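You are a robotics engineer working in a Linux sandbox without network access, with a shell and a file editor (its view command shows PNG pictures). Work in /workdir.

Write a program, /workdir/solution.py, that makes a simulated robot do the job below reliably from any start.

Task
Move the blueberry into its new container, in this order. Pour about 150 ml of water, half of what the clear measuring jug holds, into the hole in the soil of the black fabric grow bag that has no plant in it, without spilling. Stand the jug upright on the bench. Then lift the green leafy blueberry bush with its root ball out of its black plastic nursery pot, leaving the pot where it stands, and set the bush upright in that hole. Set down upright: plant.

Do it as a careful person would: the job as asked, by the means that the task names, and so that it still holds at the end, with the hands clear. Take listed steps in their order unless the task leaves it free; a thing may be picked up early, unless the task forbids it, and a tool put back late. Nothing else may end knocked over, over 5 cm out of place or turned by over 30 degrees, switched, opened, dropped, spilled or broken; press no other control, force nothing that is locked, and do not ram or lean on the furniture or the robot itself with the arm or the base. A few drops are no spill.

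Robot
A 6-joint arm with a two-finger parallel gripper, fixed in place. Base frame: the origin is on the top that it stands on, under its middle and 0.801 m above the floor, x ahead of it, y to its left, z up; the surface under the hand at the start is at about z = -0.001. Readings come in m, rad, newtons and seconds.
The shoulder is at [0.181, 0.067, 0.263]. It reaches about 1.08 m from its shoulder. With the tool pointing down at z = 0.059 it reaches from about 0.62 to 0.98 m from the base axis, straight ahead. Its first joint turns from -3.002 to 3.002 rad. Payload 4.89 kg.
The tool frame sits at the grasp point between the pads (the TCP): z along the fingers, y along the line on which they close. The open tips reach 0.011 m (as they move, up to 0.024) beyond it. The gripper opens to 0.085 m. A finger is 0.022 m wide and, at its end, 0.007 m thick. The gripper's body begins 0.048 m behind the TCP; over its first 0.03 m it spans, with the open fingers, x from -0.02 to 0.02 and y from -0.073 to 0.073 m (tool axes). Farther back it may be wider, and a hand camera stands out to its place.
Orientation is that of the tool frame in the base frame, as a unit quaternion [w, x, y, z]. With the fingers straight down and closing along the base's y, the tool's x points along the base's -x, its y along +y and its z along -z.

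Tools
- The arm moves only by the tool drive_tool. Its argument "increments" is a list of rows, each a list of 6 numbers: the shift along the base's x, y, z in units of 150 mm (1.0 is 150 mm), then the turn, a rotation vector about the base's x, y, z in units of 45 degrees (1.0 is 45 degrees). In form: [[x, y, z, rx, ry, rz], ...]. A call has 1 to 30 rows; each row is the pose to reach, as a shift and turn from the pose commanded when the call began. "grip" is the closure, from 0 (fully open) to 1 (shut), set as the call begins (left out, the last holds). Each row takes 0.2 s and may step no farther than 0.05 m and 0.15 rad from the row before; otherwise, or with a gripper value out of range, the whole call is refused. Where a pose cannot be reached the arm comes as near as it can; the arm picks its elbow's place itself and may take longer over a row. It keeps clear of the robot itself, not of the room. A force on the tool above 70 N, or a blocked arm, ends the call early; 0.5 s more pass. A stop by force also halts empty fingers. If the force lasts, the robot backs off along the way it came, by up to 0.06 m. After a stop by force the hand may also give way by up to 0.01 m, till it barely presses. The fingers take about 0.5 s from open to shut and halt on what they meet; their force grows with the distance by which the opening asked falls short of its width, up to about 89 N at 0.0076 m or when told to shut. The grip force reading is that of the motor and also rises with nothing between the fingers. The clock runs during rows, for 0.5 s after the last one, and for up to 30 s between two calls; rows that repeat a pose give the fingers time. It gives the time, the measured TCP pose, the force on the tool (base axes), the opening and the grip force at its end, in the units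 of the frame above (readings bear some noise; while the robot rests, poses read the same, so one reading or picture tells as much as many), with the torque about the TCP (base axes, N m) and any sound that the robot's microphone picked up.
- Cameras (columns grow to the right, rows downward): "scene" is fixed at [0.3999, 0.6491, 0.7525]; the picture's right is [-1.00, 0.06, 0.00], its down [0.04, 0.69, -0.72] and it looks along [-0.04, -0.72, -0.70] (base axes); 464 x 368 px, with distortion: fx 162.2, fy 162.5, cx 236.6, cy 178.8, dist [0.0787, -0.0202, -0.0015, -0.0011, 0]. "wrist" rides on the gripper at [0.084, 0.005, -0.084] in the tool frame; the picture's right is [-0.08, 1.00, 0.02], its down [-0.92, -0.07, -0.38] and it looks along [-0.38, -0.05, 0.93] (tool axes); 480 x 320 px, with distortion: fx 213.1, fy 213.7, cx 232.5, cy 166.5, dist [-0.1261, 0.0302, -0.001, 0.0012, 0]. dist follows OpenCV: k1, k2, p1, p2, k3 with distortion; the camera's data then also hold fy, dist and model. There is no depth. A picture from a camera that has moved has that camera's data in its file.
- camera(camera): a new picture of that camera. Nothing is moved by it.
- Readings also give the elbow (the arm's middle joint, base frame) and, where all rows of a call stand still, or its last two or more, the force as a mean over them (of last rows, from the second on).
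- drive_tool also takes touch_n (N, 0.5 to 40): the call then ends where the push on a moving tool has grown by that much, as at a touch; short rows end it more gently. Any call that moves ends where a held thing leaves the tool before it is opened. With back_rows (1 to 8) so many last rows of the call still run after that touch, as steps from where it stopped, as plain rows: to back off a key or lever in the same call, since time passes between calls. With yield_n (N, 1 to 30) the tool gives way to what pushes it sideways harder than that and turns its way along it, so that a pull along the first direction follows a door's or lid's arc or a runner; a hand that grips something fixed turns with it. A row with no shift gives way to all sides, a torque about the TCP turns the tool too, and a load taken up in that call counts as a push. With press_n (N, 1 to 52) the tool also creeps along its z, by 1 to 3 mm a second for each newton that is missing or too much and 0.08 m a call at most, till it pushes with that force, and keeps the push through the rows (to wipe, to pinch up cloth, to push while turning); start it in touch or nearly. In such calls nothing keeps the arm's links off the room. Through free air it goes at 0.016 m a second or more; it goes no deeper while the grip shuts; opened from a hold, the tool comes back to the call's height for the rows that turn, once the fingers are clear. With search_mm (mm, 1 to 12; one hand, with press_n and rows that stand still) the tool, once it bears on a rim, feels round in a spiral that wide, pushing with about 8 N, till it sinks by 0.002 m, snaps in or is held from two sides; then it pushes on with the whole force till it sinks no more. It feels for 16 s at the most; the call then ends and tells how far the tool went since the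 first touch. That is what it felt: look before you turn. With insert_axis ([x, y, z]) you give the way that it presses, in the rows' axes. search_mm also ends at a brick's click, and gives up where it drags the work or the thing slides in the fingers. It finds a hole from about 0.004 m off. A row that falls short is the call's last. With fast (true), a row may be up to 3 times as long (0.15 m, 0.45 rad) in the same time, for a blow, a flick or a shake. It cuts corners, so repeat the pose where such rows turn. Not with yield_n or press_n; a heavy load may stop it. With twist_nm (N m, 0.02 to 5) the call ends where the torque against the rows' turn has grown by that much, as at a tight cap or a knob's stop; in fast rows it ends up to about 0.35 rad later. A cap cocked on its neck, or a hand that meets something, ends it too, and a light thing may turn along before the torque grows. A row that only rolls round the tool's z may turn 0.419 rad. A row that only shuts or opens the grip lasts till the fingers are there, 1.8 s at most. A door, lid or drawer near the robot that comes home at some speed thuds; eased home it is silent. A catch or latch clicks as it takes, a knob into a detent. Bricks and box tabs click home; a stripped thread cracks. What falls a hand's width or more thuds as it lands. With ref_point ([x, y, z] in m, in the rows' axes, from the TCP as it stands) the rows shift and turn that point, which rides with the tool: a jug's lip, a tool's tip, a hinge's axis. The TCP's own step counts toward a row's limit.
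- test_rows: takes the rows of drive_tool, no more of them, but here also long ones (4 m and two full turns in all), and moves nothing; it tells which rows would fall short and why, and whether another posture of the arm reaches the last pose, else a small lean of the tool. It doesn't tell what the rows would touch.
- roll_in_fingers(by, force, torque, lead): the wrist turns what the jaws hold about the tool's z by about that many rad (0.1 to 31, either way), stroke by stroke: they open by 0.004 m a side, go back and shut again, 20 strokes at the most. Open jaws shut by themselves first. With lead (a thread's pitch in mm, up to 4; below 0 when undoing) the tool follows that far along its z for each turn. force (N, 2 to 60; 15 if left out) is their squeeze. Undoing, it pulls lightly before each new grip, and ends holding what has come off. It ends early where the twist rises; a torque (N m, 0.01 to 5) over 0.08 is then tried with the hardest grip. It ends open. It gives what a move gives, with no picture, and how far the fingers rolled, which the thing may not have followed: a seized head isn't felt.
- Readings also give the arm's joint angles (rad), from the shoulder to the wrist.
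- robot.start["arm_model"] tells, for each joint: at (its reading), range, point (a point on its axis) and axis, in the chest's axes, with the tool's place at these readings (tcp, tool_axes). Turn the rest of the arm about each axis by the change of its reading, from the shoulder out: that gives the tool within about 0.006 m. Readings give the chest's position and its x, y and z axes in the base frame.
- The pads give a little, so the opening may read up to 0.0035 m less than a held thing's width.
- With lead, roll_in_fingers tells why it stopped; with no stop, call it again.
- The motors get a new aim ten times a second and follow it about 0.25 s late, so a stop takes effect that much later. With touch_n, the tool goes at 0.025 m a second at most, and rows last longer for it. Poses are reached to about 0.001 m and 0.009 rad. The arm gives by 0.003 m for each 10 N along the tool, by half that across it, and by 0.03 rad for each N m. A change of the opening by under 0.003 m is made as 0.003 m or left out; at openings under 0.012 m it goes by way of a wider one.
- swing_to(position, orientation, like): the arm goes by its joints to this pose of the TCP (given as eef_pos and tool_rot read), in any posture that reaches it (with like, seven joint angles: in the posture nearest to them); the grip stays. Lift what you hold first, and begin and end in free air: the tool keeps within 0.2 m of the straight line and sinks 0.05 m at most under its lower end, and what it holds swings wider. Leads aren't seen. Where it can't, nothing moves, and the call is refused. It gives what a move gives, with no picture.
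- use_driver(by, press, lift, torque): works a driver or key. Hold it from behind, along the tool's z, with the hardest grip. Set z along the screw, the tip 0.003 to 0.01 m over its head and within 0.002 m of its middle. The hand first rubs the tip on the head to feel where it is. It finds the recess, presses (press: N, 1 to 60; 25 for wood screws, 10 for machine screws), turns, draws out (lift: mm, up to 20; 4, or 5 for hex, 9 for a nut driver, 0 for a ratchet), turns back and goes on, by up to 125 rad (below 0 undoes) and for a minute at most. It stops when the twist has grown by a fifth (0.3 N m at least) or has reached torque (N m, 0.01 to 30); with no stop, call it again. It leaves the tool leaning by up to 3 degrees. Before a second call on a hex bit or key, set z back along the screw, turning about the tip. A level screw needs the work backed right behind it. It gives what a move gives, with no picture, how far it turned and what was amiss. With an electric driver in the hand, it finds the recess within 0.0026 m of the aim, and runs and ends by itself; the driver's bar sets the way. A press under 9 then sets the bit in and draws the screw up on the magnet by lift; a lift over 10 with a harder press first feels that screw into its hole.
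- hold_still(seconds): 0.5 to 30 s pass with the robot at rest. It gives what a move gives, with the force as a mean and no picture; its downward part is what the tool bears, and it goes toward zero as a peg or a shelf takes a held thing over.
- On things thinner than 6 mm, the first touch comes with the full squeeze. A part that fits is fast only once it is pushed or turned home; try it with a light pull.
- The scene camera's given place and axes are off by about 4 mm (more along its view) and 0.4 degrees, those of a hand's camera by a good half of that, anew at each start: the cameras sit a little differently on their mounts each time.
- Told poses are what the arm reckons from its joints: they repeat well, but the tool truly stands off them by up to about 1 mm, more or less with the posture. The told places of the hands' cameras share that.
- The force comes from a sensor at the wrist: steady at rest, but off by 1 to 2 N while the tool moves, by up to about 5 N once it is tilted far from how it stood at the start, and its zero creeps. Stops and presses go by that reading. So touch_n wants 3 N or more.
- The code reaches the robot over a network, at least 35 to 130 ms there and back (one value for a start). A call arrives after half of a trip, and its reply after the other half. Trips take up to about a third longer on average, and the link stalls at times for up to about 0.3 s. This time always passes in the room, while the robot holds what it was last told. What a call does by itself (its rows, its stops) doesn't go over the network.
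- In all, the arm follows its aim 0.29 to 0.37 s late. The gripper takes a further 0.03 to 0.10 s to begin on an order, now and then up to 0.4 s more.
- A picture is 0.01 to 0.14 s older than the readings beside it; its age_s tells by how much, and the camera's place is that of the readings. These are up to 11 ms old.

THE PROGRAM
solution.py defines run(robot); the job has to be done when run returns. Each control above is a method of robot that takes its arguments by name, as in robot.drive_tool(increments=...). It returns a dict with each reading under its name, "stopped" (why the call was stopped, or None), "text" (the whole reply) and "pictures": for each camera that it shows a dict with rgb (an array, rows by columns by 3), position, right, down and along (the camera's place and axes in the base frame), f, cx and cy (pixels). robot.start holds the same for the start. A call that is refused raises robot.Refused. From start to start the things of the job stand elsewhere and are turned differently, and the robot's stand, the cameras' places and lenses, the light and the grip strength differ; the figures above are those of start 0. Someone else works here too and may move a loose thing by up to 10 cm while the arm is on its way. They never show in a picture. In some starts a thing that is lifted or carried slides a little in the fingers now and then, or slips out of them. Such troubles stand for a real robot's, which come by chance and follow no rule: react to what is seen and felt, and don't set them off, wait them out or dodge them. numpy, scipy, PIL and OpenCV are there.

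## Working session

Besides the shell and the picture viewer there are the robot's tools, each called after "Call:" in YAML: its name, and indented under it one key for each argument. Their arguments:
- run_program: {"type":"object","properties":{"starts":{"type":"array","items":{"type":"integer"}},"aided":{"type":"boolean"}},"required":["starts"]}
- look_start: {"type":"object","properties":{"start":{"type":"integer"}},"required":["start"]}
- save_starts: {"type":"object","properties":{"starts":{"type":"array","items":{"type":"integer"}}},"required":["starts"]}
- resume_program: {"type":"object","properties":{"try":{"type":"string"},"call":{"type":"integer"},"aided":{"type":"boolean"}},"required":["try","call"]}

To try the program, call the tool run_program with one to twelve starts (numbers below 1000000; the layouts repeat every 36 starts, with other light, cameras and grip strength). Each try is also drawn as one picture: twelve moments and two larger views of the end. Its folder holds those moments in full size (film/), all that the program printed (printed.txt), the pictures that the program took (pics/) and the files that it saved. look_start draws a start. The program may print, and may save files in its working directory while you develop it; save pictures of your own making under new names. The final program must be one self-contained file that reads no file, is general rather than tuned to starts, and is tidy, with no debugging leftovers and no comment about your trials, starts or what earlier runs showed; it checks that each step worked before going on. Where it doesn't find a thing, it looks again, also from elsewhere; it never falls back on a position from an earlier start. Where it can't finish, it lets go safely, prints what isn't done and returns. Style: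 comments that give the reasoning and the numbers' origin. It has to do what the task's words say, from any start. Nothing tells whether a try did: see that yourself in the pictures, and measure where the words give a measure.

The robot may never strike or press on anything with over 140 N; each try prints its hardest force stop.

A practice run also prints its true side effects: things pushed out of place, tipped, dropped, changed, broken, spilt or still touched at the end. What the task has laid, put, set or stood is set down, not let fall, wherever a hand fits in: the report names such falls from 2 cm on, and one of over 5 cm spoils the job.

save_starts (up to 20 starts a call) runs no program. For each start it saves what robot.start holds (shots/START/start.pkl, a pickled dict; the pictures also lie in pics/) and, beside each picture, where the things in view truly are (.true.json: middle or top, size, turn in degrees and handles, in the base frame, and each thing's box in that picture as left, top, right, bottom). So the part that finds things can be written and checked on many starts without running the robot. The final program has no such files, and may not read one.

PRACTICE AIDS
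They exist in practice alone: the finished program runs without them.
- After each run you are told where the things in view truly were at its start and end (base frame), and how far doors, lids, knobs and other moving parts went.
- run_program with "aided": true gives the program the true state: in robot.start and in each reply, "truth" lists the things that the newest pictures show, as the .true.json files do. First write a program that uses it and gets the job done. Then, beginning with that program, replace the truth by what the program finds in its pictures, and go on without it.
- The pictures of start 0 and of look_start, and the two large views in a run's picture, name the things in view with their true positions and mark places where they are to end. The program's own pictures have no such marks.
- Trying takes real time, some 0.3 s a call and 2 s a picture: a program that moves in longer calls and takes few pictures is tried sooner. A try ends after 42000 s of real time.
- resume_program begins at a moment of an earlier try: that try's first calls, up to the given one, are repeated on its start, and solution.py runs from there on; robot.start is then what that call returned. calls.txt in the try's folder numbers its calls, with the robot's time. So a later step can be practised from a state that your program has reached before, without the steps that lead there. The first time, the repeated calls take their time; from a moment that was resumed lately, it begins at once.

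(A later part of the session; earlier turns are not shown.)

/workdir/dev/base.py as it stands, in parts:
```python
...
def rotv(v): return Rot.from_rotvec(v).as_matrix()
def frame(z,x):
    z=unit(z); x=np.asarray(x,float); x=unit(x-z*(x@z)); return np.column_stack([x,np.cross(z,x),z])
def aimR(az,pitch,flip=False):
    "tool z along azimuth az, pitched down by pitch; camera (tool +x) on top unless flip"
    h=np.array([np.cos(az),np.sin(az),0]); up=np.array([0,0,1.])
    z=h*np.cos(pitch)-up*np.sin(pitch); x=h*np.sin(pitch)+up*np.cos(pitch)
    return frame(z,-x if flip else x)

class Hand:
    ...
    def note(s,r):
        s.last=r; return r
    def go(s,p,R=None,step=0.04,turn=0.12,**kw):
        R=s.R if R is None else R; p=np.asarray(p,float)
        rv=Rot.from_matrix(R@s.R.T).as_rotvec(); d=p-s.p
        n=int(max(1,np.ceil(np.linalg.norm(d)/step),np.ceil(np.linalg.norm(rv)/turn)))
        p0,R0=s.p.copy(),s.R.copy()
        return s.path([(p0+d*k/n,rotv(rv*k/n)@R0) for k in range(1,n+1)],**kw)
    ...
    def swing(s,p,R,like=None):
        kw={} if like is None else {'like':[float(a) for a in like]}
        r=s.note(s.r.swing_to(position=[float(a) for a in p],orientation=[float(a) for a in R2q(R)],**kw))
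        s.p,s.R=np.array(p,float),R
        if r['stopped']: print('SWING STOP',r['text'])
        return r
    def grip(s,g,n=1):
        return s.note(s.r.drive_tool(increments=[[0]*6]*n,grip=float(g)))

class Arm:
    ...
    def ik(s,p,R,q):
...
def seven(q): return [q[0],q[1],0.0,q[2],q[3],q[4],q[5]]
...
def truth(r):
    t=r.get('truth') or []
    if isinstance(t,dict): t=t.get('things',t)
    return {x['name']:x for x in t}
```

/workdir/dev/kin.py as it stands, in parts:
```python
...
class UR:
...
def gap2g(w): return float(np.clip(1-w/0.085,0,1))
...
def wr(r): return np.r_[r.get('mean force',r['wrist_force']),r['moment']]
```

View /workdir/start0/pics/000_scene.png

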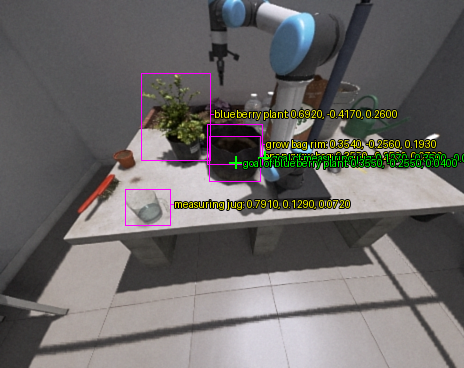

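```bash
cd /workdir && cat > dev/lst2.py <<'E'
import pickle, json, numpy as np
for s in range(36):
    d=pickle.load(open(f'shots/{s}/start.pkl','rb'))
    T={}
    for c in ('scene','wrist'):
        for t in json.load(open(f'shots/{s}/pics/000_{c}.true.json'))['things']: T[t['name']]=t
    j=T['measuring jug']; p=T['blueberry plant']; h=T.get('planting hole',{}).get('top'); b=T['potting bench']
    c=np.array(j['centre']); az=np.degrees(np.arctan2(c[1],c[0]-0.06))
    print(s,'jug',j['centre'][:2],'r %.2f'%np.hypot(c[0]-0.06,c[1]),'yaw',j['yaw'],'rel %d'%((j['yaw']-az+180)%360-180),'plant',p['centre'][:2],'hole',h,'bench',b['top'],b['yaw'])
print(json.dumps(T['measuring jug'])); print(json.dumps(T['potting bench']))
for k,v in T.items(): print(k, {a:b for a,b in v.items() if a in('centre','top','size','yaw')})
E
python3 dev/lst2.py
```

```text
0 jug [0.791, 0.129] r 0.74 yaw 176.0 rel 165 plant [0.692, -0.417] hole [0.355, -0.255, 0.04] bench [0.127, -0.35, -0.001] -178.0Traceback (most recent call last):
  File "/workdir/dev/lst2.py", line 7, in <module>
    j=T['measuring jug']; p=T['blueberry plant']; h=T.get('planting hole',{}).get('top'); b=T['potting bench']
                                                                                            ~^^^^^^^^^^^^^^^^^
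KeyError: 'potting bench'
```

View /workdir/dev/a.png

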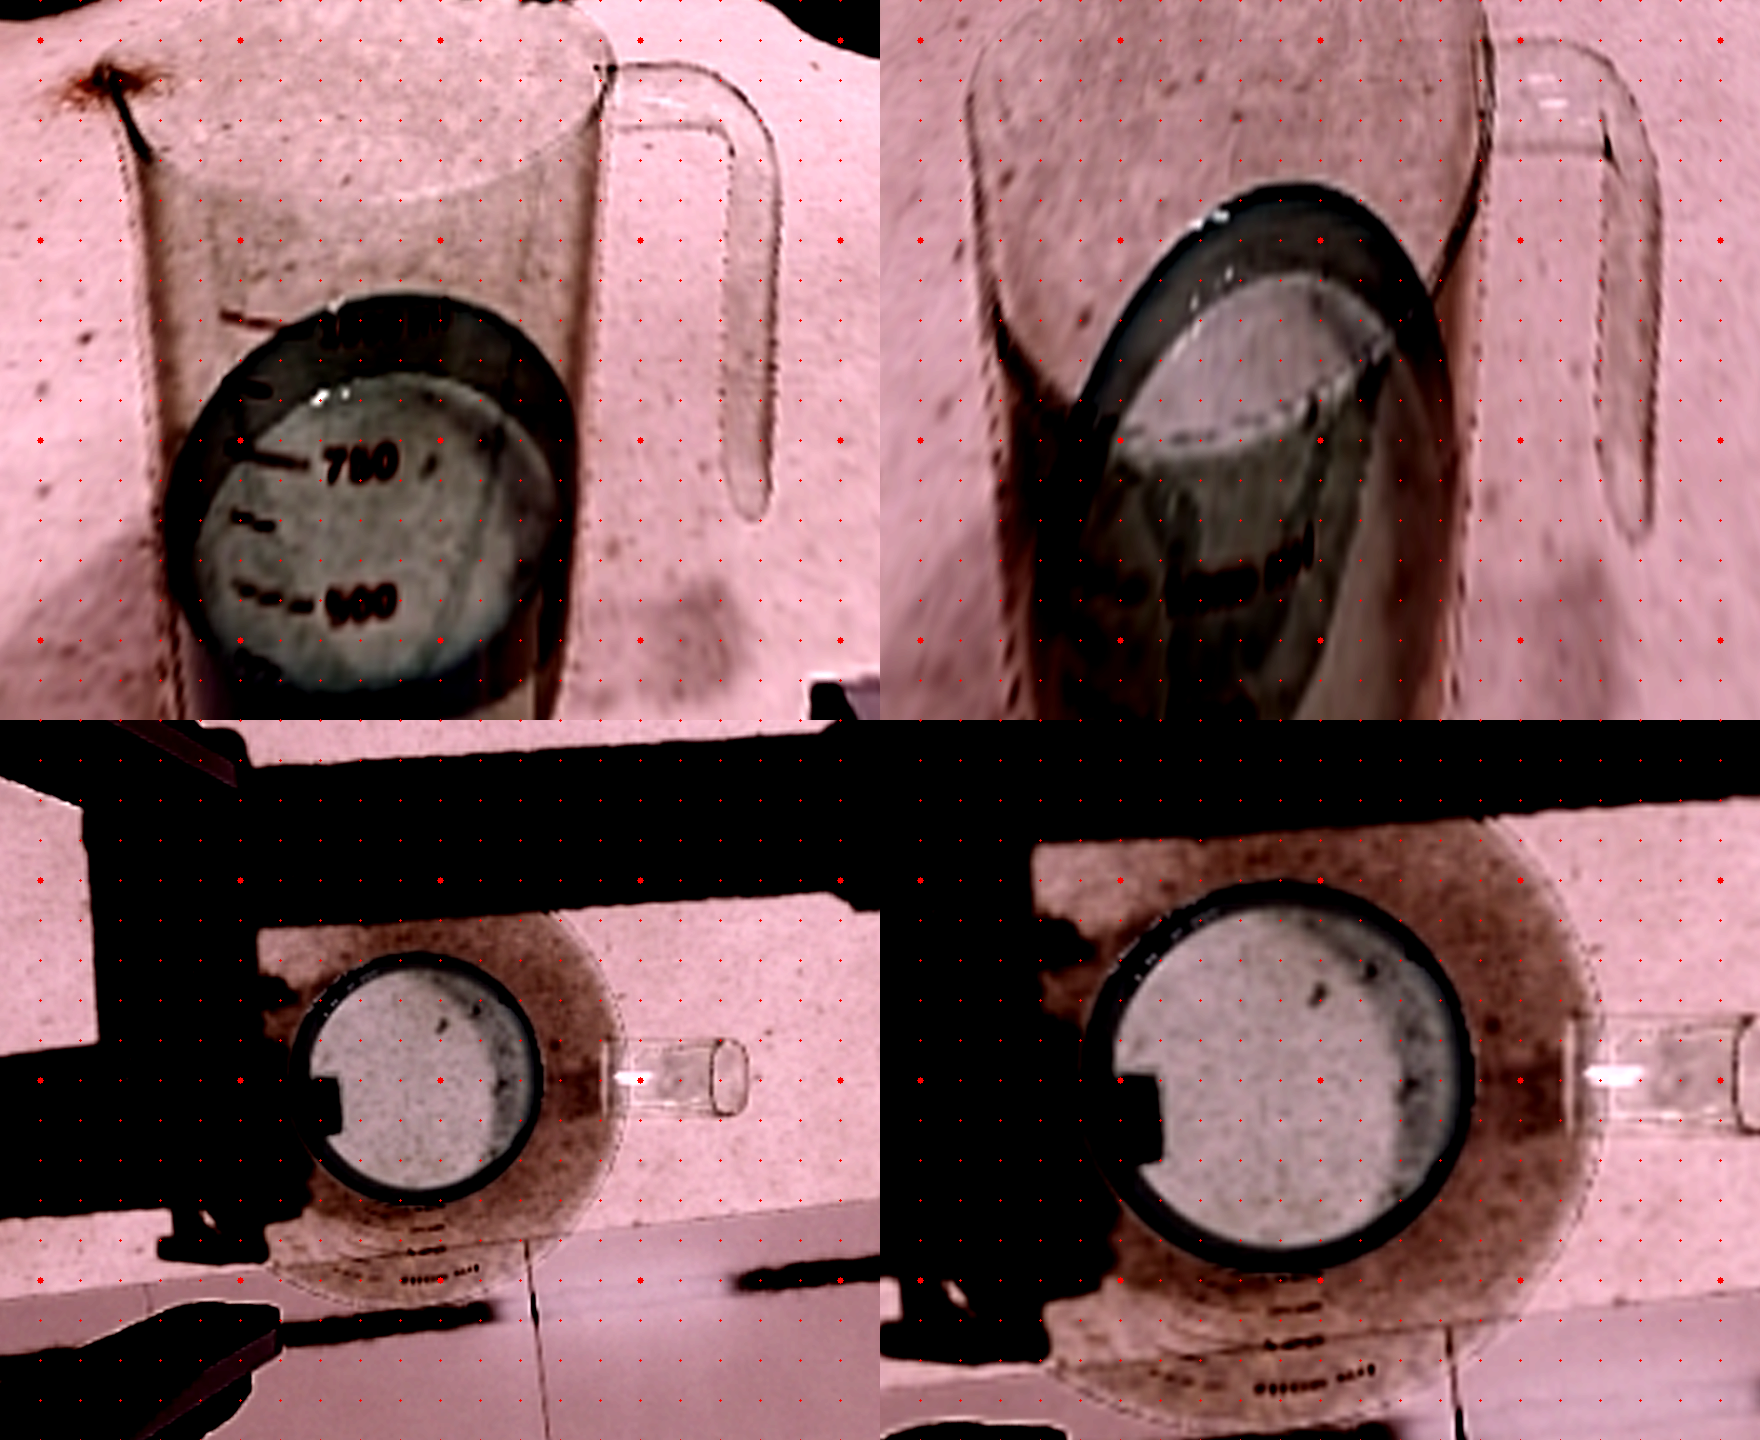

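```bash
cd /workdir && sed -i "s/b=T\['potting bench'\]/b=T.get('potting bench',{'top':None,'yaw':None})/" dev/lst2.py && python3 dev/lst2.py
```

```text
0 jug [0.791, 0.129] r 0.74 yaw 176.0 rel 165 plant [0.692, -0.417] hole [0.355, -0.255, 0.04] bench [0.127, -0.35, -0.001] -178.0
1 jug [0.927, -0.079] r 0.87 yaw -179.0 rel -173 plant [0.712, -0.504] hole [0.383, -0.326, 0.035] bench None None
2 jug [0.706, 0.03] r 0.65 yaw 156.0 rel 153 plant [0.733, -0.501] hole None bench [0.176, -0.388, -0.005] 178.0
3 jug [0.968, -0.043] r 0.91 yaw -45.0 rel -42 plant [0.712, -0.404] hole [0.378, -0.238, 0.036] bench [0.149, -0.329, -0.005] -178.0
4 jug [0.865, -0.063] r 0.81 yaw -96.0 rel -91 plant [0.739, -0.414] hole [0.397, -0.264, 0.031] bench [0.172, -0.366, -0.01] -176.0
5 jug [0.774, 0.077] r 0.72 yaw 128.0 rel 121 plant [0.74, -0.365] hole [0.393, -0.224, 0.034] bench [0.172, -0.332, -0.007] -174.0
6 jug [0.92, 0.146] r 0.87 yaw -73.0 rel -82 plant [0.78, -0.398] hole [0.435, -0.252, 0.034] bench [0.213, -0.357, -0.006] -175.0
7 jug [0.836, 0.006] r 0.78 yaw -177.0 rel -177 plant [0.738, -0.41] hole [0.391, -0.272, 0.038] bench None None
8 jug [0.988, -0.206] r 0.95 yaw -87.0 rel -74 plant [0.737, -0.416] hole [0.4, -0.254, 0.032] bench [0.173, -0.349, -0.009] -178.0
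9 jug [0.84, -0.076] r 0.78 yaw -178.0 rel -172 plant [0.751, -0.354] hole [0.404, -0.213, 0.036] bench [0.183, -0.321, -0.005] -174.0
10 jug [0.513, 0.388] r 0.60 yaw 117.0 rel 76 plant [0.9, 0.11] hole [0.534, 0.039, 0.034] bench [0.408, -0.173, -0.006] -141.0
11 jug [0.964, 0.088] r 0.91 yaw -85.0 rel -90 plant [0.736, -0.431] hole [0.398, -0.27, 0.032] bench [0.171, -0.365, -0.008] -178.0
12 jug [0.815, 0.173] r 0.77 yaw 73.0 rel 60 plant [0.806, -0.351] hole [0.458, -0.213, 0.039] bench [0.238, -0.323, -0.002] -174.0
13 jug [0.924, -0.01] r 0.86 yaw 2.0 rel 2 plant [0.8, -0.418] hole [0.454, -0.276, 0.036] bench [0.232, -0.384, -0.004] -174.0
14 jug [0.714, -0.2] r 0.68 yaw 158.0 rel 175 plant [0.662, -0.495] hole [0.348, -0.294, 0.034] bench [0.11, -0.36, -0.006] 175.0
15 jug [0.856, -0.064] r 0.80 yaw 16.0 rel 20 plant [0.726, -0.52] hole [0.413, -0.317, 0.034] bench None None
16 jug [0.807, 0.031] r 0.75 yaw -177.0 rel -179 plant [0.701, -0.395] hole [0.359, -0.243, 0.037] bench [0.134, -0.344, -0.003] -176.0
17 jug [0.794, 0.017] r 0.73 yaw -20.0 rel -21 plant [0.759, -0.334] hole [0.413, -0.192, 0.036] bench [0.192, -0.301, -0.005] -174.0
18 jug [0.857, 0.015] r 0.80 yaw 120.0 rel 118 plant [0.697, -0.472] hole [0.377, -0.28, 0.034] bench [0.141, -0.353, -0.007] 177.0
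19 jug [0.676, -0.142] r 0.63 yaw 91.0 rel 103 plant [0.65, -0.531] hole [0.338, -0.325, 0.04] bench [0.1, -0.388, 0.0] 175.0
20 jug [0.924, -0.004] r 0.86 yaw -52.0 rel -51 plant [0.766, -0.38] hole [0.421, -0.236, 0.034] bench None None
21 jug [0.874, -0.072] r 0.82 yaw -93.0 rel -87 plant [0.68, -0.521] hole [0.365, -0.32, 0.04] bench [0.127, -0.387, -0.001] 175.0
22 jug [0.7, -0.152] r 0.66 yaw -16.0 rel -2 plant [0.662, -0.492] hole [0.346, -0.293, 0.04] bench [0.109, -0.361, -0.001] 176.0
23 jug [0.935, 0.075] r 0.88 yaw 112.0 rel 107 plant [0.746, -0.45] hole [0.42, -0.268, 0.032] bench [0.187, -0.348, -0.008] 179.0
24 jug [0.728, 0.006] r 0.67 yaw -52.0 rel -52 plant [0.772, -0.421] hole [0.429, -0.273, 0.034] bench [0.205, -0.376, -0.006] -175.0
25 jug [0.909, -0.116] r 0.86 yaw -117.0 rel -109 plant [0.711, -0.496] hole [0.404, -0.284, 0.038] bench None None
26 jug [0.717, 0.023] r 0.66 yaw 18.0 rel 15 plant [0.677, -0.46] hole [0.346, -0.286, 0.032] bench [0.115, -0.372, -0.008] -180.0
27 jug [0.768, 0.131] r 0.72 yaw -178.0 rel 171 plant [0.74, -0.377] hole None bench None None
28 jug [0.66, 0.095] r 0.61 yaw -178.0 rel 173 plant [0.769, -0.341] hole [0.426, -0.193, 0.031] bench [0.203, -0.297, -0.009] -175.0
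29 jug [0.765, -0.111] r 0.71 yaw -73.0 rel -64 plant [0.662, -0.455] hole [0.347, -0.254, 0.04] bench [0.11, -0.32, 0.0] 175.0
30 jug [0.879, -0.095] r 0.82 yaw -35.0 rel -28 plant [0.727, -0.528] hole [0.407, -0.336, 0.038] bench [0.171, -0.409, -0.002] 177.0
31 jug [0.614, 0.045] r 0.56 yaw -124.0 rel -128 plant [0.689, -0.45] hole None bench [0.129, -0.347, -0.001] 179.0
32 jug [0.943, -0.045] r 0.88 yaw -5.0 rel -2 plant [0.716, -0.368] hole [0.371, -0.224, 0.036] bench [0.149, -0.33, -0.005] -175.0
33 jug [0.96, -0.207] r 0.92 yaw -6.0 rel 6 plant [0.646, -0.469] hole [0.332, -0.266, 0.037] bench [0.094, -0.331, -0.003] 175.0
34 jug [1.043, -0.067] r 0.99 yaw -23.0 rel -19 plant [0.758, -0.504] hole [0.432, -0.321, 0.036] bench [0.199, -0.4, -0.004] 179.0
35 jug [0.725, 0.013] r 0.67 yaw 23.0 rel 21 plant [0.706, -0.479] hole [0.372, -0.311, 0.035] bench None None
{"name": "measuring jug", "centre": [0.725, 0.013, 0.067], "size": [0.173, 0.12, 0.145], "yaw": 23.0, "tilt": 0, "foot_top_z": [-0.005, 0.14], "handles": [[0.799, 0.045, 0.074]], "box": [198, 165, 246, 231]}Traceback (most recent call last):
  File "/workdir/dev/lst2.py", line 10, in <module>
    print(json.dumps(T['measuring jug'])); print(json.dumps(T['potting bench']))
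                                                            ~^^^^^^^^^^^^^^^^^
KeyError: 'potting bench'
```

```bash
cd /workdir && cat >> dev/kin.py <<'E'
def jugframe(T):
    j=T['measuring jug']; a=np.radians(j['yaw']); J=rotv([0,0,a])
    return np.array([*j['centre'][:2],j['foot_top_z'][0]])-0.0105*J[:,0],J
def jsay(h,n,w0=0):
    r=h.last; j=truth(r).get('measuring jug'); w=wr(r)-w0
    print(n,'t',r['clock'],np.round(w[:3],2),np.round(w[3:],2),r['finger_gap'],r['gripper_force'],j and (j['centre'],j['yaw'],j['tilt'],{k:v for k,v in j.items() if k not in('name','centre','size','yaw','tilt','foot_top_z','handles','box')}),r['stopped'] or '',[l for l in r['text'].split('\n') if ':' not in l or 'sound' in l] or '')
E
cat > dev/ex8.py <<'E'
def run(robot):
    np.set_printoptions(precision=3,suppress=True,linewidth=250)
    h=Hand(robot); u=UR(robot.start)
    def rim(a,lean=0):
        Z=rotv([0,0,np.radians(a)]); R=rotv([0,0.09,0])@rotv([np.radians(lean),0,0])@frame([0,0,-1],[0,1,0])
        return Z@[0.056,0,0.133],Z@R
    G={'rim40':rim(40),'rim90':rim(90),'top':(np.array([0.074,0,0.13]),frame([0,0,-1],[1,0,0])),'bar':(np.array([0.086,0,0.125]),frame([0,0,-1],[1,0,0])),
       'p45':(np.array([0.086,0,0.125]),aimR(np.pi,np.radians(50)))}
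    for name,(pg,Rg) in G.items():
        T=truth(robot.camera(camera='scene')); c,J=jugframe(T)
        p=c+J@pg; best=None
        for fl in (0,1):
            R=J@Rg@rotv([0,0,np.pi*fl]); q=u.ik(p,R); q2=u.ik(p-0.08*R[:,2],R)
            if q is not None and q2 is not None and (name!='p45' or fl==0) and (best is None or abs(q[5])<abs(best[1][5])): best=R,q2
        if best is None: print(name,'unreachable'); continue
        R,q=best
        if h.p[1]<-0.25: h.go([0.55,0,0.55])
        h.swing(p-0.08*R[:,2],R,seven(q)); h.grip(gap2g(0.045))
        h.go(p,touch_n=4); h.note(robot.hold_still(seconds=1)); w0=wr(h.last); jsay(h,name+' at',w0)
        h.grip(1,2); jsay(h,'  shut',w0)
        h.go(p+[0,0,0.01],step=0.005); jsay(h,'  lift',w0)
        h.go(p+[0,0,0.1],step=0.02); jsay(h,'  lift',w0)
        h.note(robot.hold_still(seconds=15)); jsay(h,'  wait',w0)
        robot.camera(camera='wrist'); robot.camera(camera='scene')
        h.go(h.p,rotv(-J[:,1]*np.radians(40))@R,turn=0.06); jsay(h,'  tilt',w0)
        h.note(robot.hold_still(seconds=15)); jsay(h,'  wait',w0)
        h.go(h.p,R,turn=0.06); jsay(h,'  back',w0)
        h.go(p+[0,0,0.03]); h.go(p,touch_n=8); jsay(h,'  down',w0)
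        h.grip(gap2g(0.045)); h.go(h.p-0.08*R[:,2]); jsay(h,'  off',w0)
E
cat dev/base.py dev/kin.py dev/ex8.py > solution.py
```

```text
(no output)
```

Call:
run_program:
  starts: [0,12,32,31]
  aided: true

```text
start 0: the program ran to its end; ended at 226 s after 74 calls; force stops 0; side effects: spilled 6 ml or g; something was spilt; picture: runs/011_start0/film.png
truly, at the start (base frame, m): measuring jug middle [0.791, 0.129, 0.072], turned 176.0 degrees; open grow bag middle [0.355, -0.256, 0.076], turned -178.0 degrees; potting bench top [0.127, -0.35, -0.001], turned -178.0 degrees; blueberry plant middle [0.692, -0.417, 0.26], turned -178.0 degrees; planting hole top [0.355, -0.255, 0.04], turned -178.0 degrees; grow bag rim middle [0.354, -0.256, 0.193]
truly, at the end (base frame, m): measuring jug middle [0.73, 0.127, 0.072], turned -177.0 degrees; open grow bag middle [0.355, -0.256, 0.076], turned -178.0 degrees; potting bench top [0.127, -0.35, -0.001], turned -178.0 degrees; blueberry plant middle [0.692, -0.417, 0.26], turned -178.0 degrees
)  
  off t 114.7 [ 0.19  0.32 -0.98] [-0.03  0.03 -0.01] 0.0449 0.1 ([0.783, 0.131, 0.072], -178.0, 0, {})  
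top at t 122.2 [0. 0. 0.] [0. 0. 0.] 0.0449 0.1 ([0.783, 0.131, 0.072], -178.0, 0, {})  
  shut t 123.5 [-0.42 -0.11  0.67] [-0.09 -0.09  0.09] 0.0216 88.8 ([0.783, 0.131, 0.072], -178.0, 0, {})  
  lift t 125.2 [ 0.33 -0.55 -6.65] [ 0.05  0.43 -0.02] 0.0216 88.7 ([0.782, 0.131, 0.081], -178.0, 0, {})  
STOP stopped in row 5: the held thing left the tool; the commanded pose is now the measured one 0.0003 [0.7195, 0.1285, 0.2292] [-0.009, 0.497, 0.0, 1.51, 2.009, 1.573, -0.044] [0.7, -0.5, -0.4] []
  lift t 127.0 [ 0.13 -0.15 -0.45] [ 0.03 -0.02 -0.02] 0.0 66.5 ([0.736, 0.124, 0.075], -179.0, 3, {}) stopped in row 5: the held thing left the tool; the commanded pose is now the measured one 
  wait t 142.5 [ 0.12 -0.2  -0.57] [ 0.05 -0.01 -0.03] 0.0 66.9 ([0.732, 0.127, 0.072], -177.0, 0, {})  
  tilt t 145.7 [0.23 0.45 0.05] [-0.08  0.02  0.01] 0.0 66.4 ([0.732, 0.127, 0.072], -177.0, 0, {})  
  wait t 161.2 [0.3  0.51 0.25] [-0.11  0.02  0.02] 0.0 66.8 ([0.732, 0.127, 0.072], -177.0, 0, {})  
  back t 164.3 [-0.37  0.35 -0.05] [-0.04 -0.08 -0.02] 0.0 67.3 ([0.732, 0.127, 0.072], -177.0, 0, {})  
  down t 167.4 [-0.07  0.05  0.75] [ 0.   -0.03  0.01] 0.0 66.4 ([0.732, 0.127, 0.072], -177.0, 0, {})  
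  off t 169.6 [ 0.43  0.35 -0.75] [-0.06  0.02 -0.02] 0.0449 0.1 ([0.732, 0.127, 0.072], -177.0, 0, {})  
bar at t 177.1 [0. 0. 0.] [0. 0. 0.] 0.0449 0.1 ([0.732, 0.127, 0.072], -177.0, 0, {})  
  shut t 178.6 [-0.73  0.48  1.73] [-0.22 -0.17  0.1 ] 0.0221 88.3 ([0.732, 0.127, 0.072], -177.0, 0, {})  
  lift t 180.0 [ 0.17 -0.14 -6.12] [-0.02  0.48 -0.01] 0.0221 88.4 ([0.731, 0.126, 0.079], -177.0, 1, {})  
  lift t 181.7 [-0.43 -0.24 -6.72] [0.02 0.41 0.  ] 0.0221 89.1 ([0.73, 0.126, 0.169], -177.0, 2, {})  
  wait t 197.2 [-0.39 -0.21 -6.95] [0.01 0.42 0.  ] 0.0221 89.1 ([0.73, 0.126, 0.169], -177.0, 2, {})  
  tilt t 200.8 [ 0.27  0.86 -5.82] [-0.13  0.13  0.07] 0.0221 89.0 ([0.679, 0.124, 0.135], -177.0, 41, {})  
  wait t 216.4 [ 0.06  0.91 -6.29] [-0.13  0.17  0.07] 0.0221 88.7 ([0.678, 0.124, 0.135], -177.0, 41, {})  
  back t 219.6 [-0.33 -0.14 -5.82] [-0.01  0.43  0.  ] 0.0221 88.0 ([0.73, 0.126, 0.168], -177.0, 2, {})  
  down t 222.6 [-2.03 -0.24  1.68] [ 0.02 -0.3   0.  ] 0.0221 88.9 ([0.732, 0.127, 0.073], -177.0, 1, {})  
  off t 225.5 [ 0.27 -0.24 -0.42] [ 0.03  0.02 -0.01] 0.0453 0.5 ([0.73, 0.127, 0.072], -177.0, 0, {})  
p45 unreachable

start 12: the program ran to its end; ended at 230 s after 74 calls; force stops 0; side effects: spilled 295 ml or g; something was spilt; picture: runs/011_start12/film.png
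truly, at the start (base frame, m): measuring jug middle [0.815, 0.173, 0.071], turned 73.0 degrees; open grow bag middle [0.459, -0.213, 0.075], turned -174.0 degrees; potting bench top [0.238, -0.323, -0.002], turned -174.0 degrees; blueberry plant middle [0.806, -0.351, 0.259], turned -174.0 degrees; planting hole top [0.458, -0.213, 0.039], turned -174.0 degrees; bottle cap middle [0.35, -0.751, 0.319], turned -157.0 degrees; bottle cap middle [0.182, -0.723, 0.319], turned 154.0 degrees; grow bag rim middle [0.458, -0.213, 0.192]; sack top middle [0.011, -0.593, 0.33]; pouch top middle [0.128, -0.394, 0.125]; full water bottle middle [0.35, -0.751, 0.161], turned -157.0 degrees; part-used water bottle middle [0.182, -0.723, 0.161], turned 154.0 degrees
truly, at the end (base frame, m): measuring jug middle [0.818, 0.205, 0.071], turned 85.0 degrees; open grow bag middle [0.459, -0.213, 0.075], turned -174.0 degrees; blueberry plant middle [0.806, -0.351, 0.259], turned -174.0 degrees
6 -0.01] 0.0047 51.4 ([0.817, 0.18, 0.172], 81.0, 1, {})  
  down t 114.9 [-1.3   0.29 -2.59] [-0.01  0.09  0.  ] 0.0047 51.4 ([0.817, 0.18, 0.072], 81.0, 1, {})  
  off t 117.5 [-0.9   0.09  0.51] [-0.03 -0.12 -0.01] 0.0449 0.0 ([0.818, 0.18, 0.071], 81.0, 0, {})  
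top at t 125.7 [0. 0. 0.] [0. 0. 0.] 0.0449 0.1 ([0.818, 0.18, 0.071], 81.0, 0, {})  
  shut t 127.1 [0.26 0.19 0.32] [0.09 0.07 0.  ] 0.0215 53.5 ([0.818, 0.18, 0.071], 81.0, 0, {})  
  lift t 128.6 [-0.74 -0.27 -4.68] [ 0.35 -0.16 -0.01] 0.0215 53.4 ([0.818, 0.181, 0.081], 81.0, 0, {})  
  lift t 130.4 [-0.24 -0.07 -4.78] [ 0.32 -0.07 -0.01] 0.0215 53.8 ([0.818, 0.181, 0.171], 81.0, 0, {})  
  wait t 146.0 [-0.11  0.1  -4.91] [ 0.28 -0.04 -0.02] 0.0215 53.5 ([0.818, 0.181, 0.171], 81.0, 0, {})  
  tilt t 149.4 [ 0.46 -0.47 -2.88] [0.03 0.05 0.03] 0.0215 53.6 ([0.826, 0.231, 0.144], 81.0, 40, {})  
  wait t 165.1 [ 0.83 -0.12 -2.63] [-0.05  0.07  0.06] 0.0215 54.1 ([0.827, 0.232, 0.143], 81.0, 40, {})  
  back t 168.5 [-0.64  0.93 -4.58] [ 0.17 -0.13  0.  ] 0.0215 53.4 ([0.818, 0.181, 0.171], 81.0, 1, {})  
  down t 171.8 [-0.84  1.23 -2.58] [ 0.01 -0.08 -0.03] 0.0215 53.7 ([0.818, 0.181, 0.071], 81.0, 0, {})  
  off t 174.4 [-0.74  0.23 -0.88] [-0.02 -0.1  -0.01] 0.0452 0.0 ([0.818, 0.181, 0.071], 81.0, 0, {})  
bar at t 182.1 [0. 0. 0.] [0. 0. 0.] 0.0449 0.1 ([0.818, 0.181, 0.071], 81.0, 0, {})  
  shut t 183.7 [0.08 0.76 0.03] [ 0.02 -0.08 -0.03] 0.0218 53.7 ([0.818, 0.181, 0.071], 81.0, 0, {})  
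  lift t 185.1 [ 0.22 -0.51 -3.04] [ 0.2   0.07 -0.04] 0.0218 53.6 ([0.818, 0.184, 0.075], 81.0, 4, {})  
  lift t 186.9 [ 0.02 -0.01 -4.14] [ 0.12  0.   -0.02] 0.0218 54.2 ([0.824, 0.225, 0.123], 80.0, 43, {})  
  wait t 202.5 [ 0.04  0.04 -4.43] [ 0.1   0.   -0.02] 0.0218 53.4 ([0.824, 0.225, 0.123], 80.0, 43, {})  
  tilt t 205.9 [ 1.42 -0.51 -1.54] [-0.05  0.17  0.06] 0.0218 54.3 ([0.836, 0.295, 0.127], 77.0, 83, {})  
  wait t 221.5 [ 1.12 -0.7  -0.87] [0.03 0.12 0.03] 0.0218 53.3 ([0.836, 0.295, 0.127], 77.0, 83, {})  
  back t 224.7 [ 0.62  0.09 -1.54] [ 0.04  0.09 -0.01] 0.0218 53.8 ([0.824, 0.224, 0.124], 80.0, 43, {})  
  down t 227.1 [ 0.12  0.09 -1.44] [ 0.08  0.01 -0.01] 0.0218 53.8 ([0.818, 0.194, 0.084], 80.0, 14, {}) stopped in row 1: the force on the tool changed by as much as was asked; the commanded pose now lies on the row's line, as far along as the tool got 
  off t 229.7 [ 0.22 -0.61 -1.14] [ 0.08  0.05 -0.01] 0.0452 0.0 ([0.818, 0.205, 0.071], 85.0, 0, {})  
p45 unreachable

start 32: the program ran to its end; ended at 57 s after 22 calls; force stops 0; side effects: none; picture: runs/011_start32/film.png
truly, at the start (base frame, m): measuring jug middle [0.943, -0.045, 0.068], turned -5.0 degrees; open grow bag middle [0.372, -0.224, 0.072], turned -175.0 degrees; potting bench top [0.149, -0.33, -0.005], turned -175.0 degrees; blueberry plant middle [0.716, -0.368, 0.255], turned -175.0 degrees; planting hole top [0.371, -0.224, 0.036], turned -175.0 degrees; grow bag rim middle [0.371, -0.224, 0.188]
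truly, at the end (base frame, m): measuring jug middle [0.947, -0.047, 0.068], turned -2.0 degrees; open grow bag middle [0.372, -0.224, 0.072], turned -175.0 degrees; potting bench top [0.149, -0.33, -0.005], turned -175.0 degrees; blueberry plant middle [0.716, -0.368, 0.255], turned -175.0 degrees; hand brush middle [1.107, 0.06, 0.034], turned -89.0 degrees; sown clay pot middle [1.11, -0.241, 0.04], turned -175.0 degrees; black nursery pot middle [0.726, -0.35, 0.088], turned -123.0 degrees
rim40 unreachable
rim90 at t 9.2 [0. 0. 0.] [0. 0. 0.] 0.0453 0.0 ([0.943, -0.045, 0.068], -5.0, 0, {})  
  shut t 10.7 [-0.23 -0.36 -0.15] [ 0.04 -0.09 -0.02] 0.0048 30.2 ([0.947, -0.046, 0.068], -1.0, 1, {})  
  lift t 12.0 [-0.13  0.31 -4.41] [ 0.18 -0.04 -0.03] 0.0048 29.7 ([0.947, -0.045, 0.078], -1.0, 0, {})  
  lift t 13.8 [ 0.07  0.21 -4.61] [ 0.2  -0.02 -0.03] 0.0048 30.4 ([0.947, -0.045, 0.169], -1.0, 1, {})  
  wait t 29.3 [ 0.14  0.23 -4.62] [ 0.22  0.   -0.03] 0.0048 29.6 ([0.947, -0.045, 0.169], -1.0, 1, {})  
  tilt t 32.5 [ 0.97 -0.19 -3.41] [ 0.29  0.37 -0.03] 0.0048 30.1 ([0.981, -0.049, 0.191], -1.0, 40, {})  
  wait t 48.1 [ 0.96 -0.12 -3.33] [ 0.31  0.4  -0.02] 0.0048 30.7 ([0.981, -0.049, 0.191], -1.0, 40, {})  
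  back t 51.2 [ 0.17  0.21 -4.41] [ 0.21  0.   -0.04] 0.0048 30.0 ([0.947, -0.046, 0.168], -1.0, 1, {})  
  down t 54.3 [ 0.07  0.31 -4.01] [ 0.21 -0.02 -0.03] 0.0048 30.2 ([0.947, -0.046, 0.068], -1.0, 1, {})  
  off t 56.9 [-0.03  0.21 -0.51] [-0.02 -0.02 -0.02] 0.0447 0.1 ([0.947, -0.047, 0.068], -2.0, 0, {})  
top unreachable
bar unreachable
p45 unreachable

start 31: the program ran to its end; ended at 275 s after 90 calls; force stops 0; side effects: none; picture: runs/011_start31/film.png
truly, at the start (base frame, m): measuring jug middle [0.614, 0.045, 0.072], turned -124.0 degrees; open grow bag middle [0.363, -0.267, 0.076], turned 179.0 degrees; potting bench top [0.129, -0.347, -0.001], turned 179.0 degrees; blueberry plant middle [0.689, -0.45, 0.259], turned 179.0 degrees; grow bag rim middle [0.362, -0.267, 0.192]
truly, at the end (base frame, m): measuring jug middle [0.607, 0.04, 0.072], turned -115.0 degrees; open grow bag middle [0.363, -0.267, 0.076], turned 179.0 degrees; potting bench top [0.129, -0.347, -0.001], turned 179.0 degrees; blueberry plant middle [0.689, -0.45, 0.259], turned 179.0 degrees; grow bag rim middle [0.362, -0.267, 0.192]; black nursery pot middle [0.701, -0.433, 0.092], turned -129.0 degrees
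0.05  0.12 -0.12] 0.0216 66.9 ([0.587, -0.004, 0.144], -116.0, 40, {})  
  back t 158.6 [ 0.24 -0.36 -4.54] [-0.23  0.18 -0.02] 0.0216 66.8 ([0.609, 0.042, 0.172], -116.0, 0, {})  
  down t 161.4 [-0.56 -0.46 -3.34] [-0.21  0.08  0.  ] 0.0216 66.6 ([0.608, 0.042, 0.072], -116.0, 0, {})  
  off t 163.7 [ 0.24 -0.36 -0.54] [ 0.04  0.05 -0.02] 0.0449 0.0 ([0.608, 0.041, 0.072], -116.0, 0, {})  
bar at t 170.9 [0. 0. 0.] [0. 0. 0.] 0.0449 0.1 ([0.608, 0.041, 0.072], -116.0, 0, {})  
  shut t 172.2 [-1.1  -0.66  0.38] [-0.05 -0.07  0.06] 0.022 66.6 ([0.608, 0.041, 0.072], -116.0, 0, {})  
  lift t 173.6 [-0.32 -0.25 -4.42] [-0.3   0.11 -0.01] 0.022 66.6 ([0.608, 0.041, 0.082], -116.0, 0, {})  
  lift t 175.2 [-0.32 -0.45 -4.82] [-0.29  0.12  0.  ] 0.022 67.1 ([0.608, 0.041, 0.172], -116.0, 0, {})  
  wait t 190.8 [-0.36 -0.47 -4.7 ] [-0.24  0.1   0.  ] 0.022 66.5 ([0.608, 0.041, 0.171], -116.0, 0, {})  
  tilt t 193.9 [-0.32 -1.25 -5.22] [-0.07  0.06 -0.1 ] 0.022 66.8 ([0.586, -0.005, 0.135], -116.0, 40, {})  
  wait t 209.5 [-0.28 -1.12 -4.86] [-0.01  0.01 -0.08] 0.022 66.6 ([0.586, -0.004, 0.136], -116.0, 40, {})  
  back t 212.5 [-0.52 -0.55 -4.22] [-0.29  0.09 -0.01] 0.022 66.7 ([0.608, 0.041, 0.172], -116.0, 1, {})  
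  down t 215.4 [-0.82  0.05 -3.62] [-0.24  0.06  0.05] 0.022 66.4 ([0.608, 0.041, 0.072], -116.0, 0, {})  
  off t 217.7 [-0.52 -0.35 -0.62] [ 0.   -0.04 -0.01] 0.0451 0.0 ([0.608, 0.041, 0.072], -115.0, 0, {})  
p45 at t 227.7 [0. 0. 0.] [0. 0. 0.] 0.0451 0.1 ([0.608, 0.041, 0.072], -115.0, 0, {})  
  shut t 228.9 [ 0.37 -0.43  0.02] [-0.04  0.06 -0.08] 0.0216 66.6 ([0.608, 0.04, 0.072], -115.0, 0, {})  
  lift t 230.2 [-0.02  0.26 -3.83] [-0.34  0.16 -0.02] 0.0216 66.6 ([0.607, 0.04, 0.081], -115.0, 1, {})  
  lift t 231.8 [ 0.08  0.46 -3.93] [-0.36  0.16 -0.02] 0.0216 66.6 ([0.607, 0.04, 0.172], -115.0, 0, {})  
  wait t 247.4 [ 0.14  0.43 -3.96] [-0.34  0.16 -0.01] 0.0216 66.7 ([0.607, 0.04, 0.171], -115.0, 0, {})  
  tilt t 250.8 [ 1.58 -1.34 -3.93] [0.02 0.27 0.11] 0.0216 66.6 ([0.587, -0.006, 0.136], -115.0, 40, {})  
  wait t 266.3 [ 1.41 -1.14 -3.7 ] [0.04 0.23 0.11] 0.0216 66.5 ([0.587, -0.007, 0.136], -115.0, 40, {})  
  back t 269.5 [ 0.08  1.66 -3.43] [-0.47  0.18 -0.03] 0.0216 66.3 ([0.608, 0.04, 0.171], -115.0, 1, {})  
  down t 272.4 [ 0.18  0.26 -3.53] [-0.29  0.11 -0.02] 0.0216 67.2 ([0.607, 0.04, 0.072], -115.0, 0, {})  
  off t 274.5 [-0.12  0.66 -0.33] [-0.02 -0.02 -0.04] 0.0451 0.1 ([0.607, 0.04, 0.072], -115.0, 0, {})
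```

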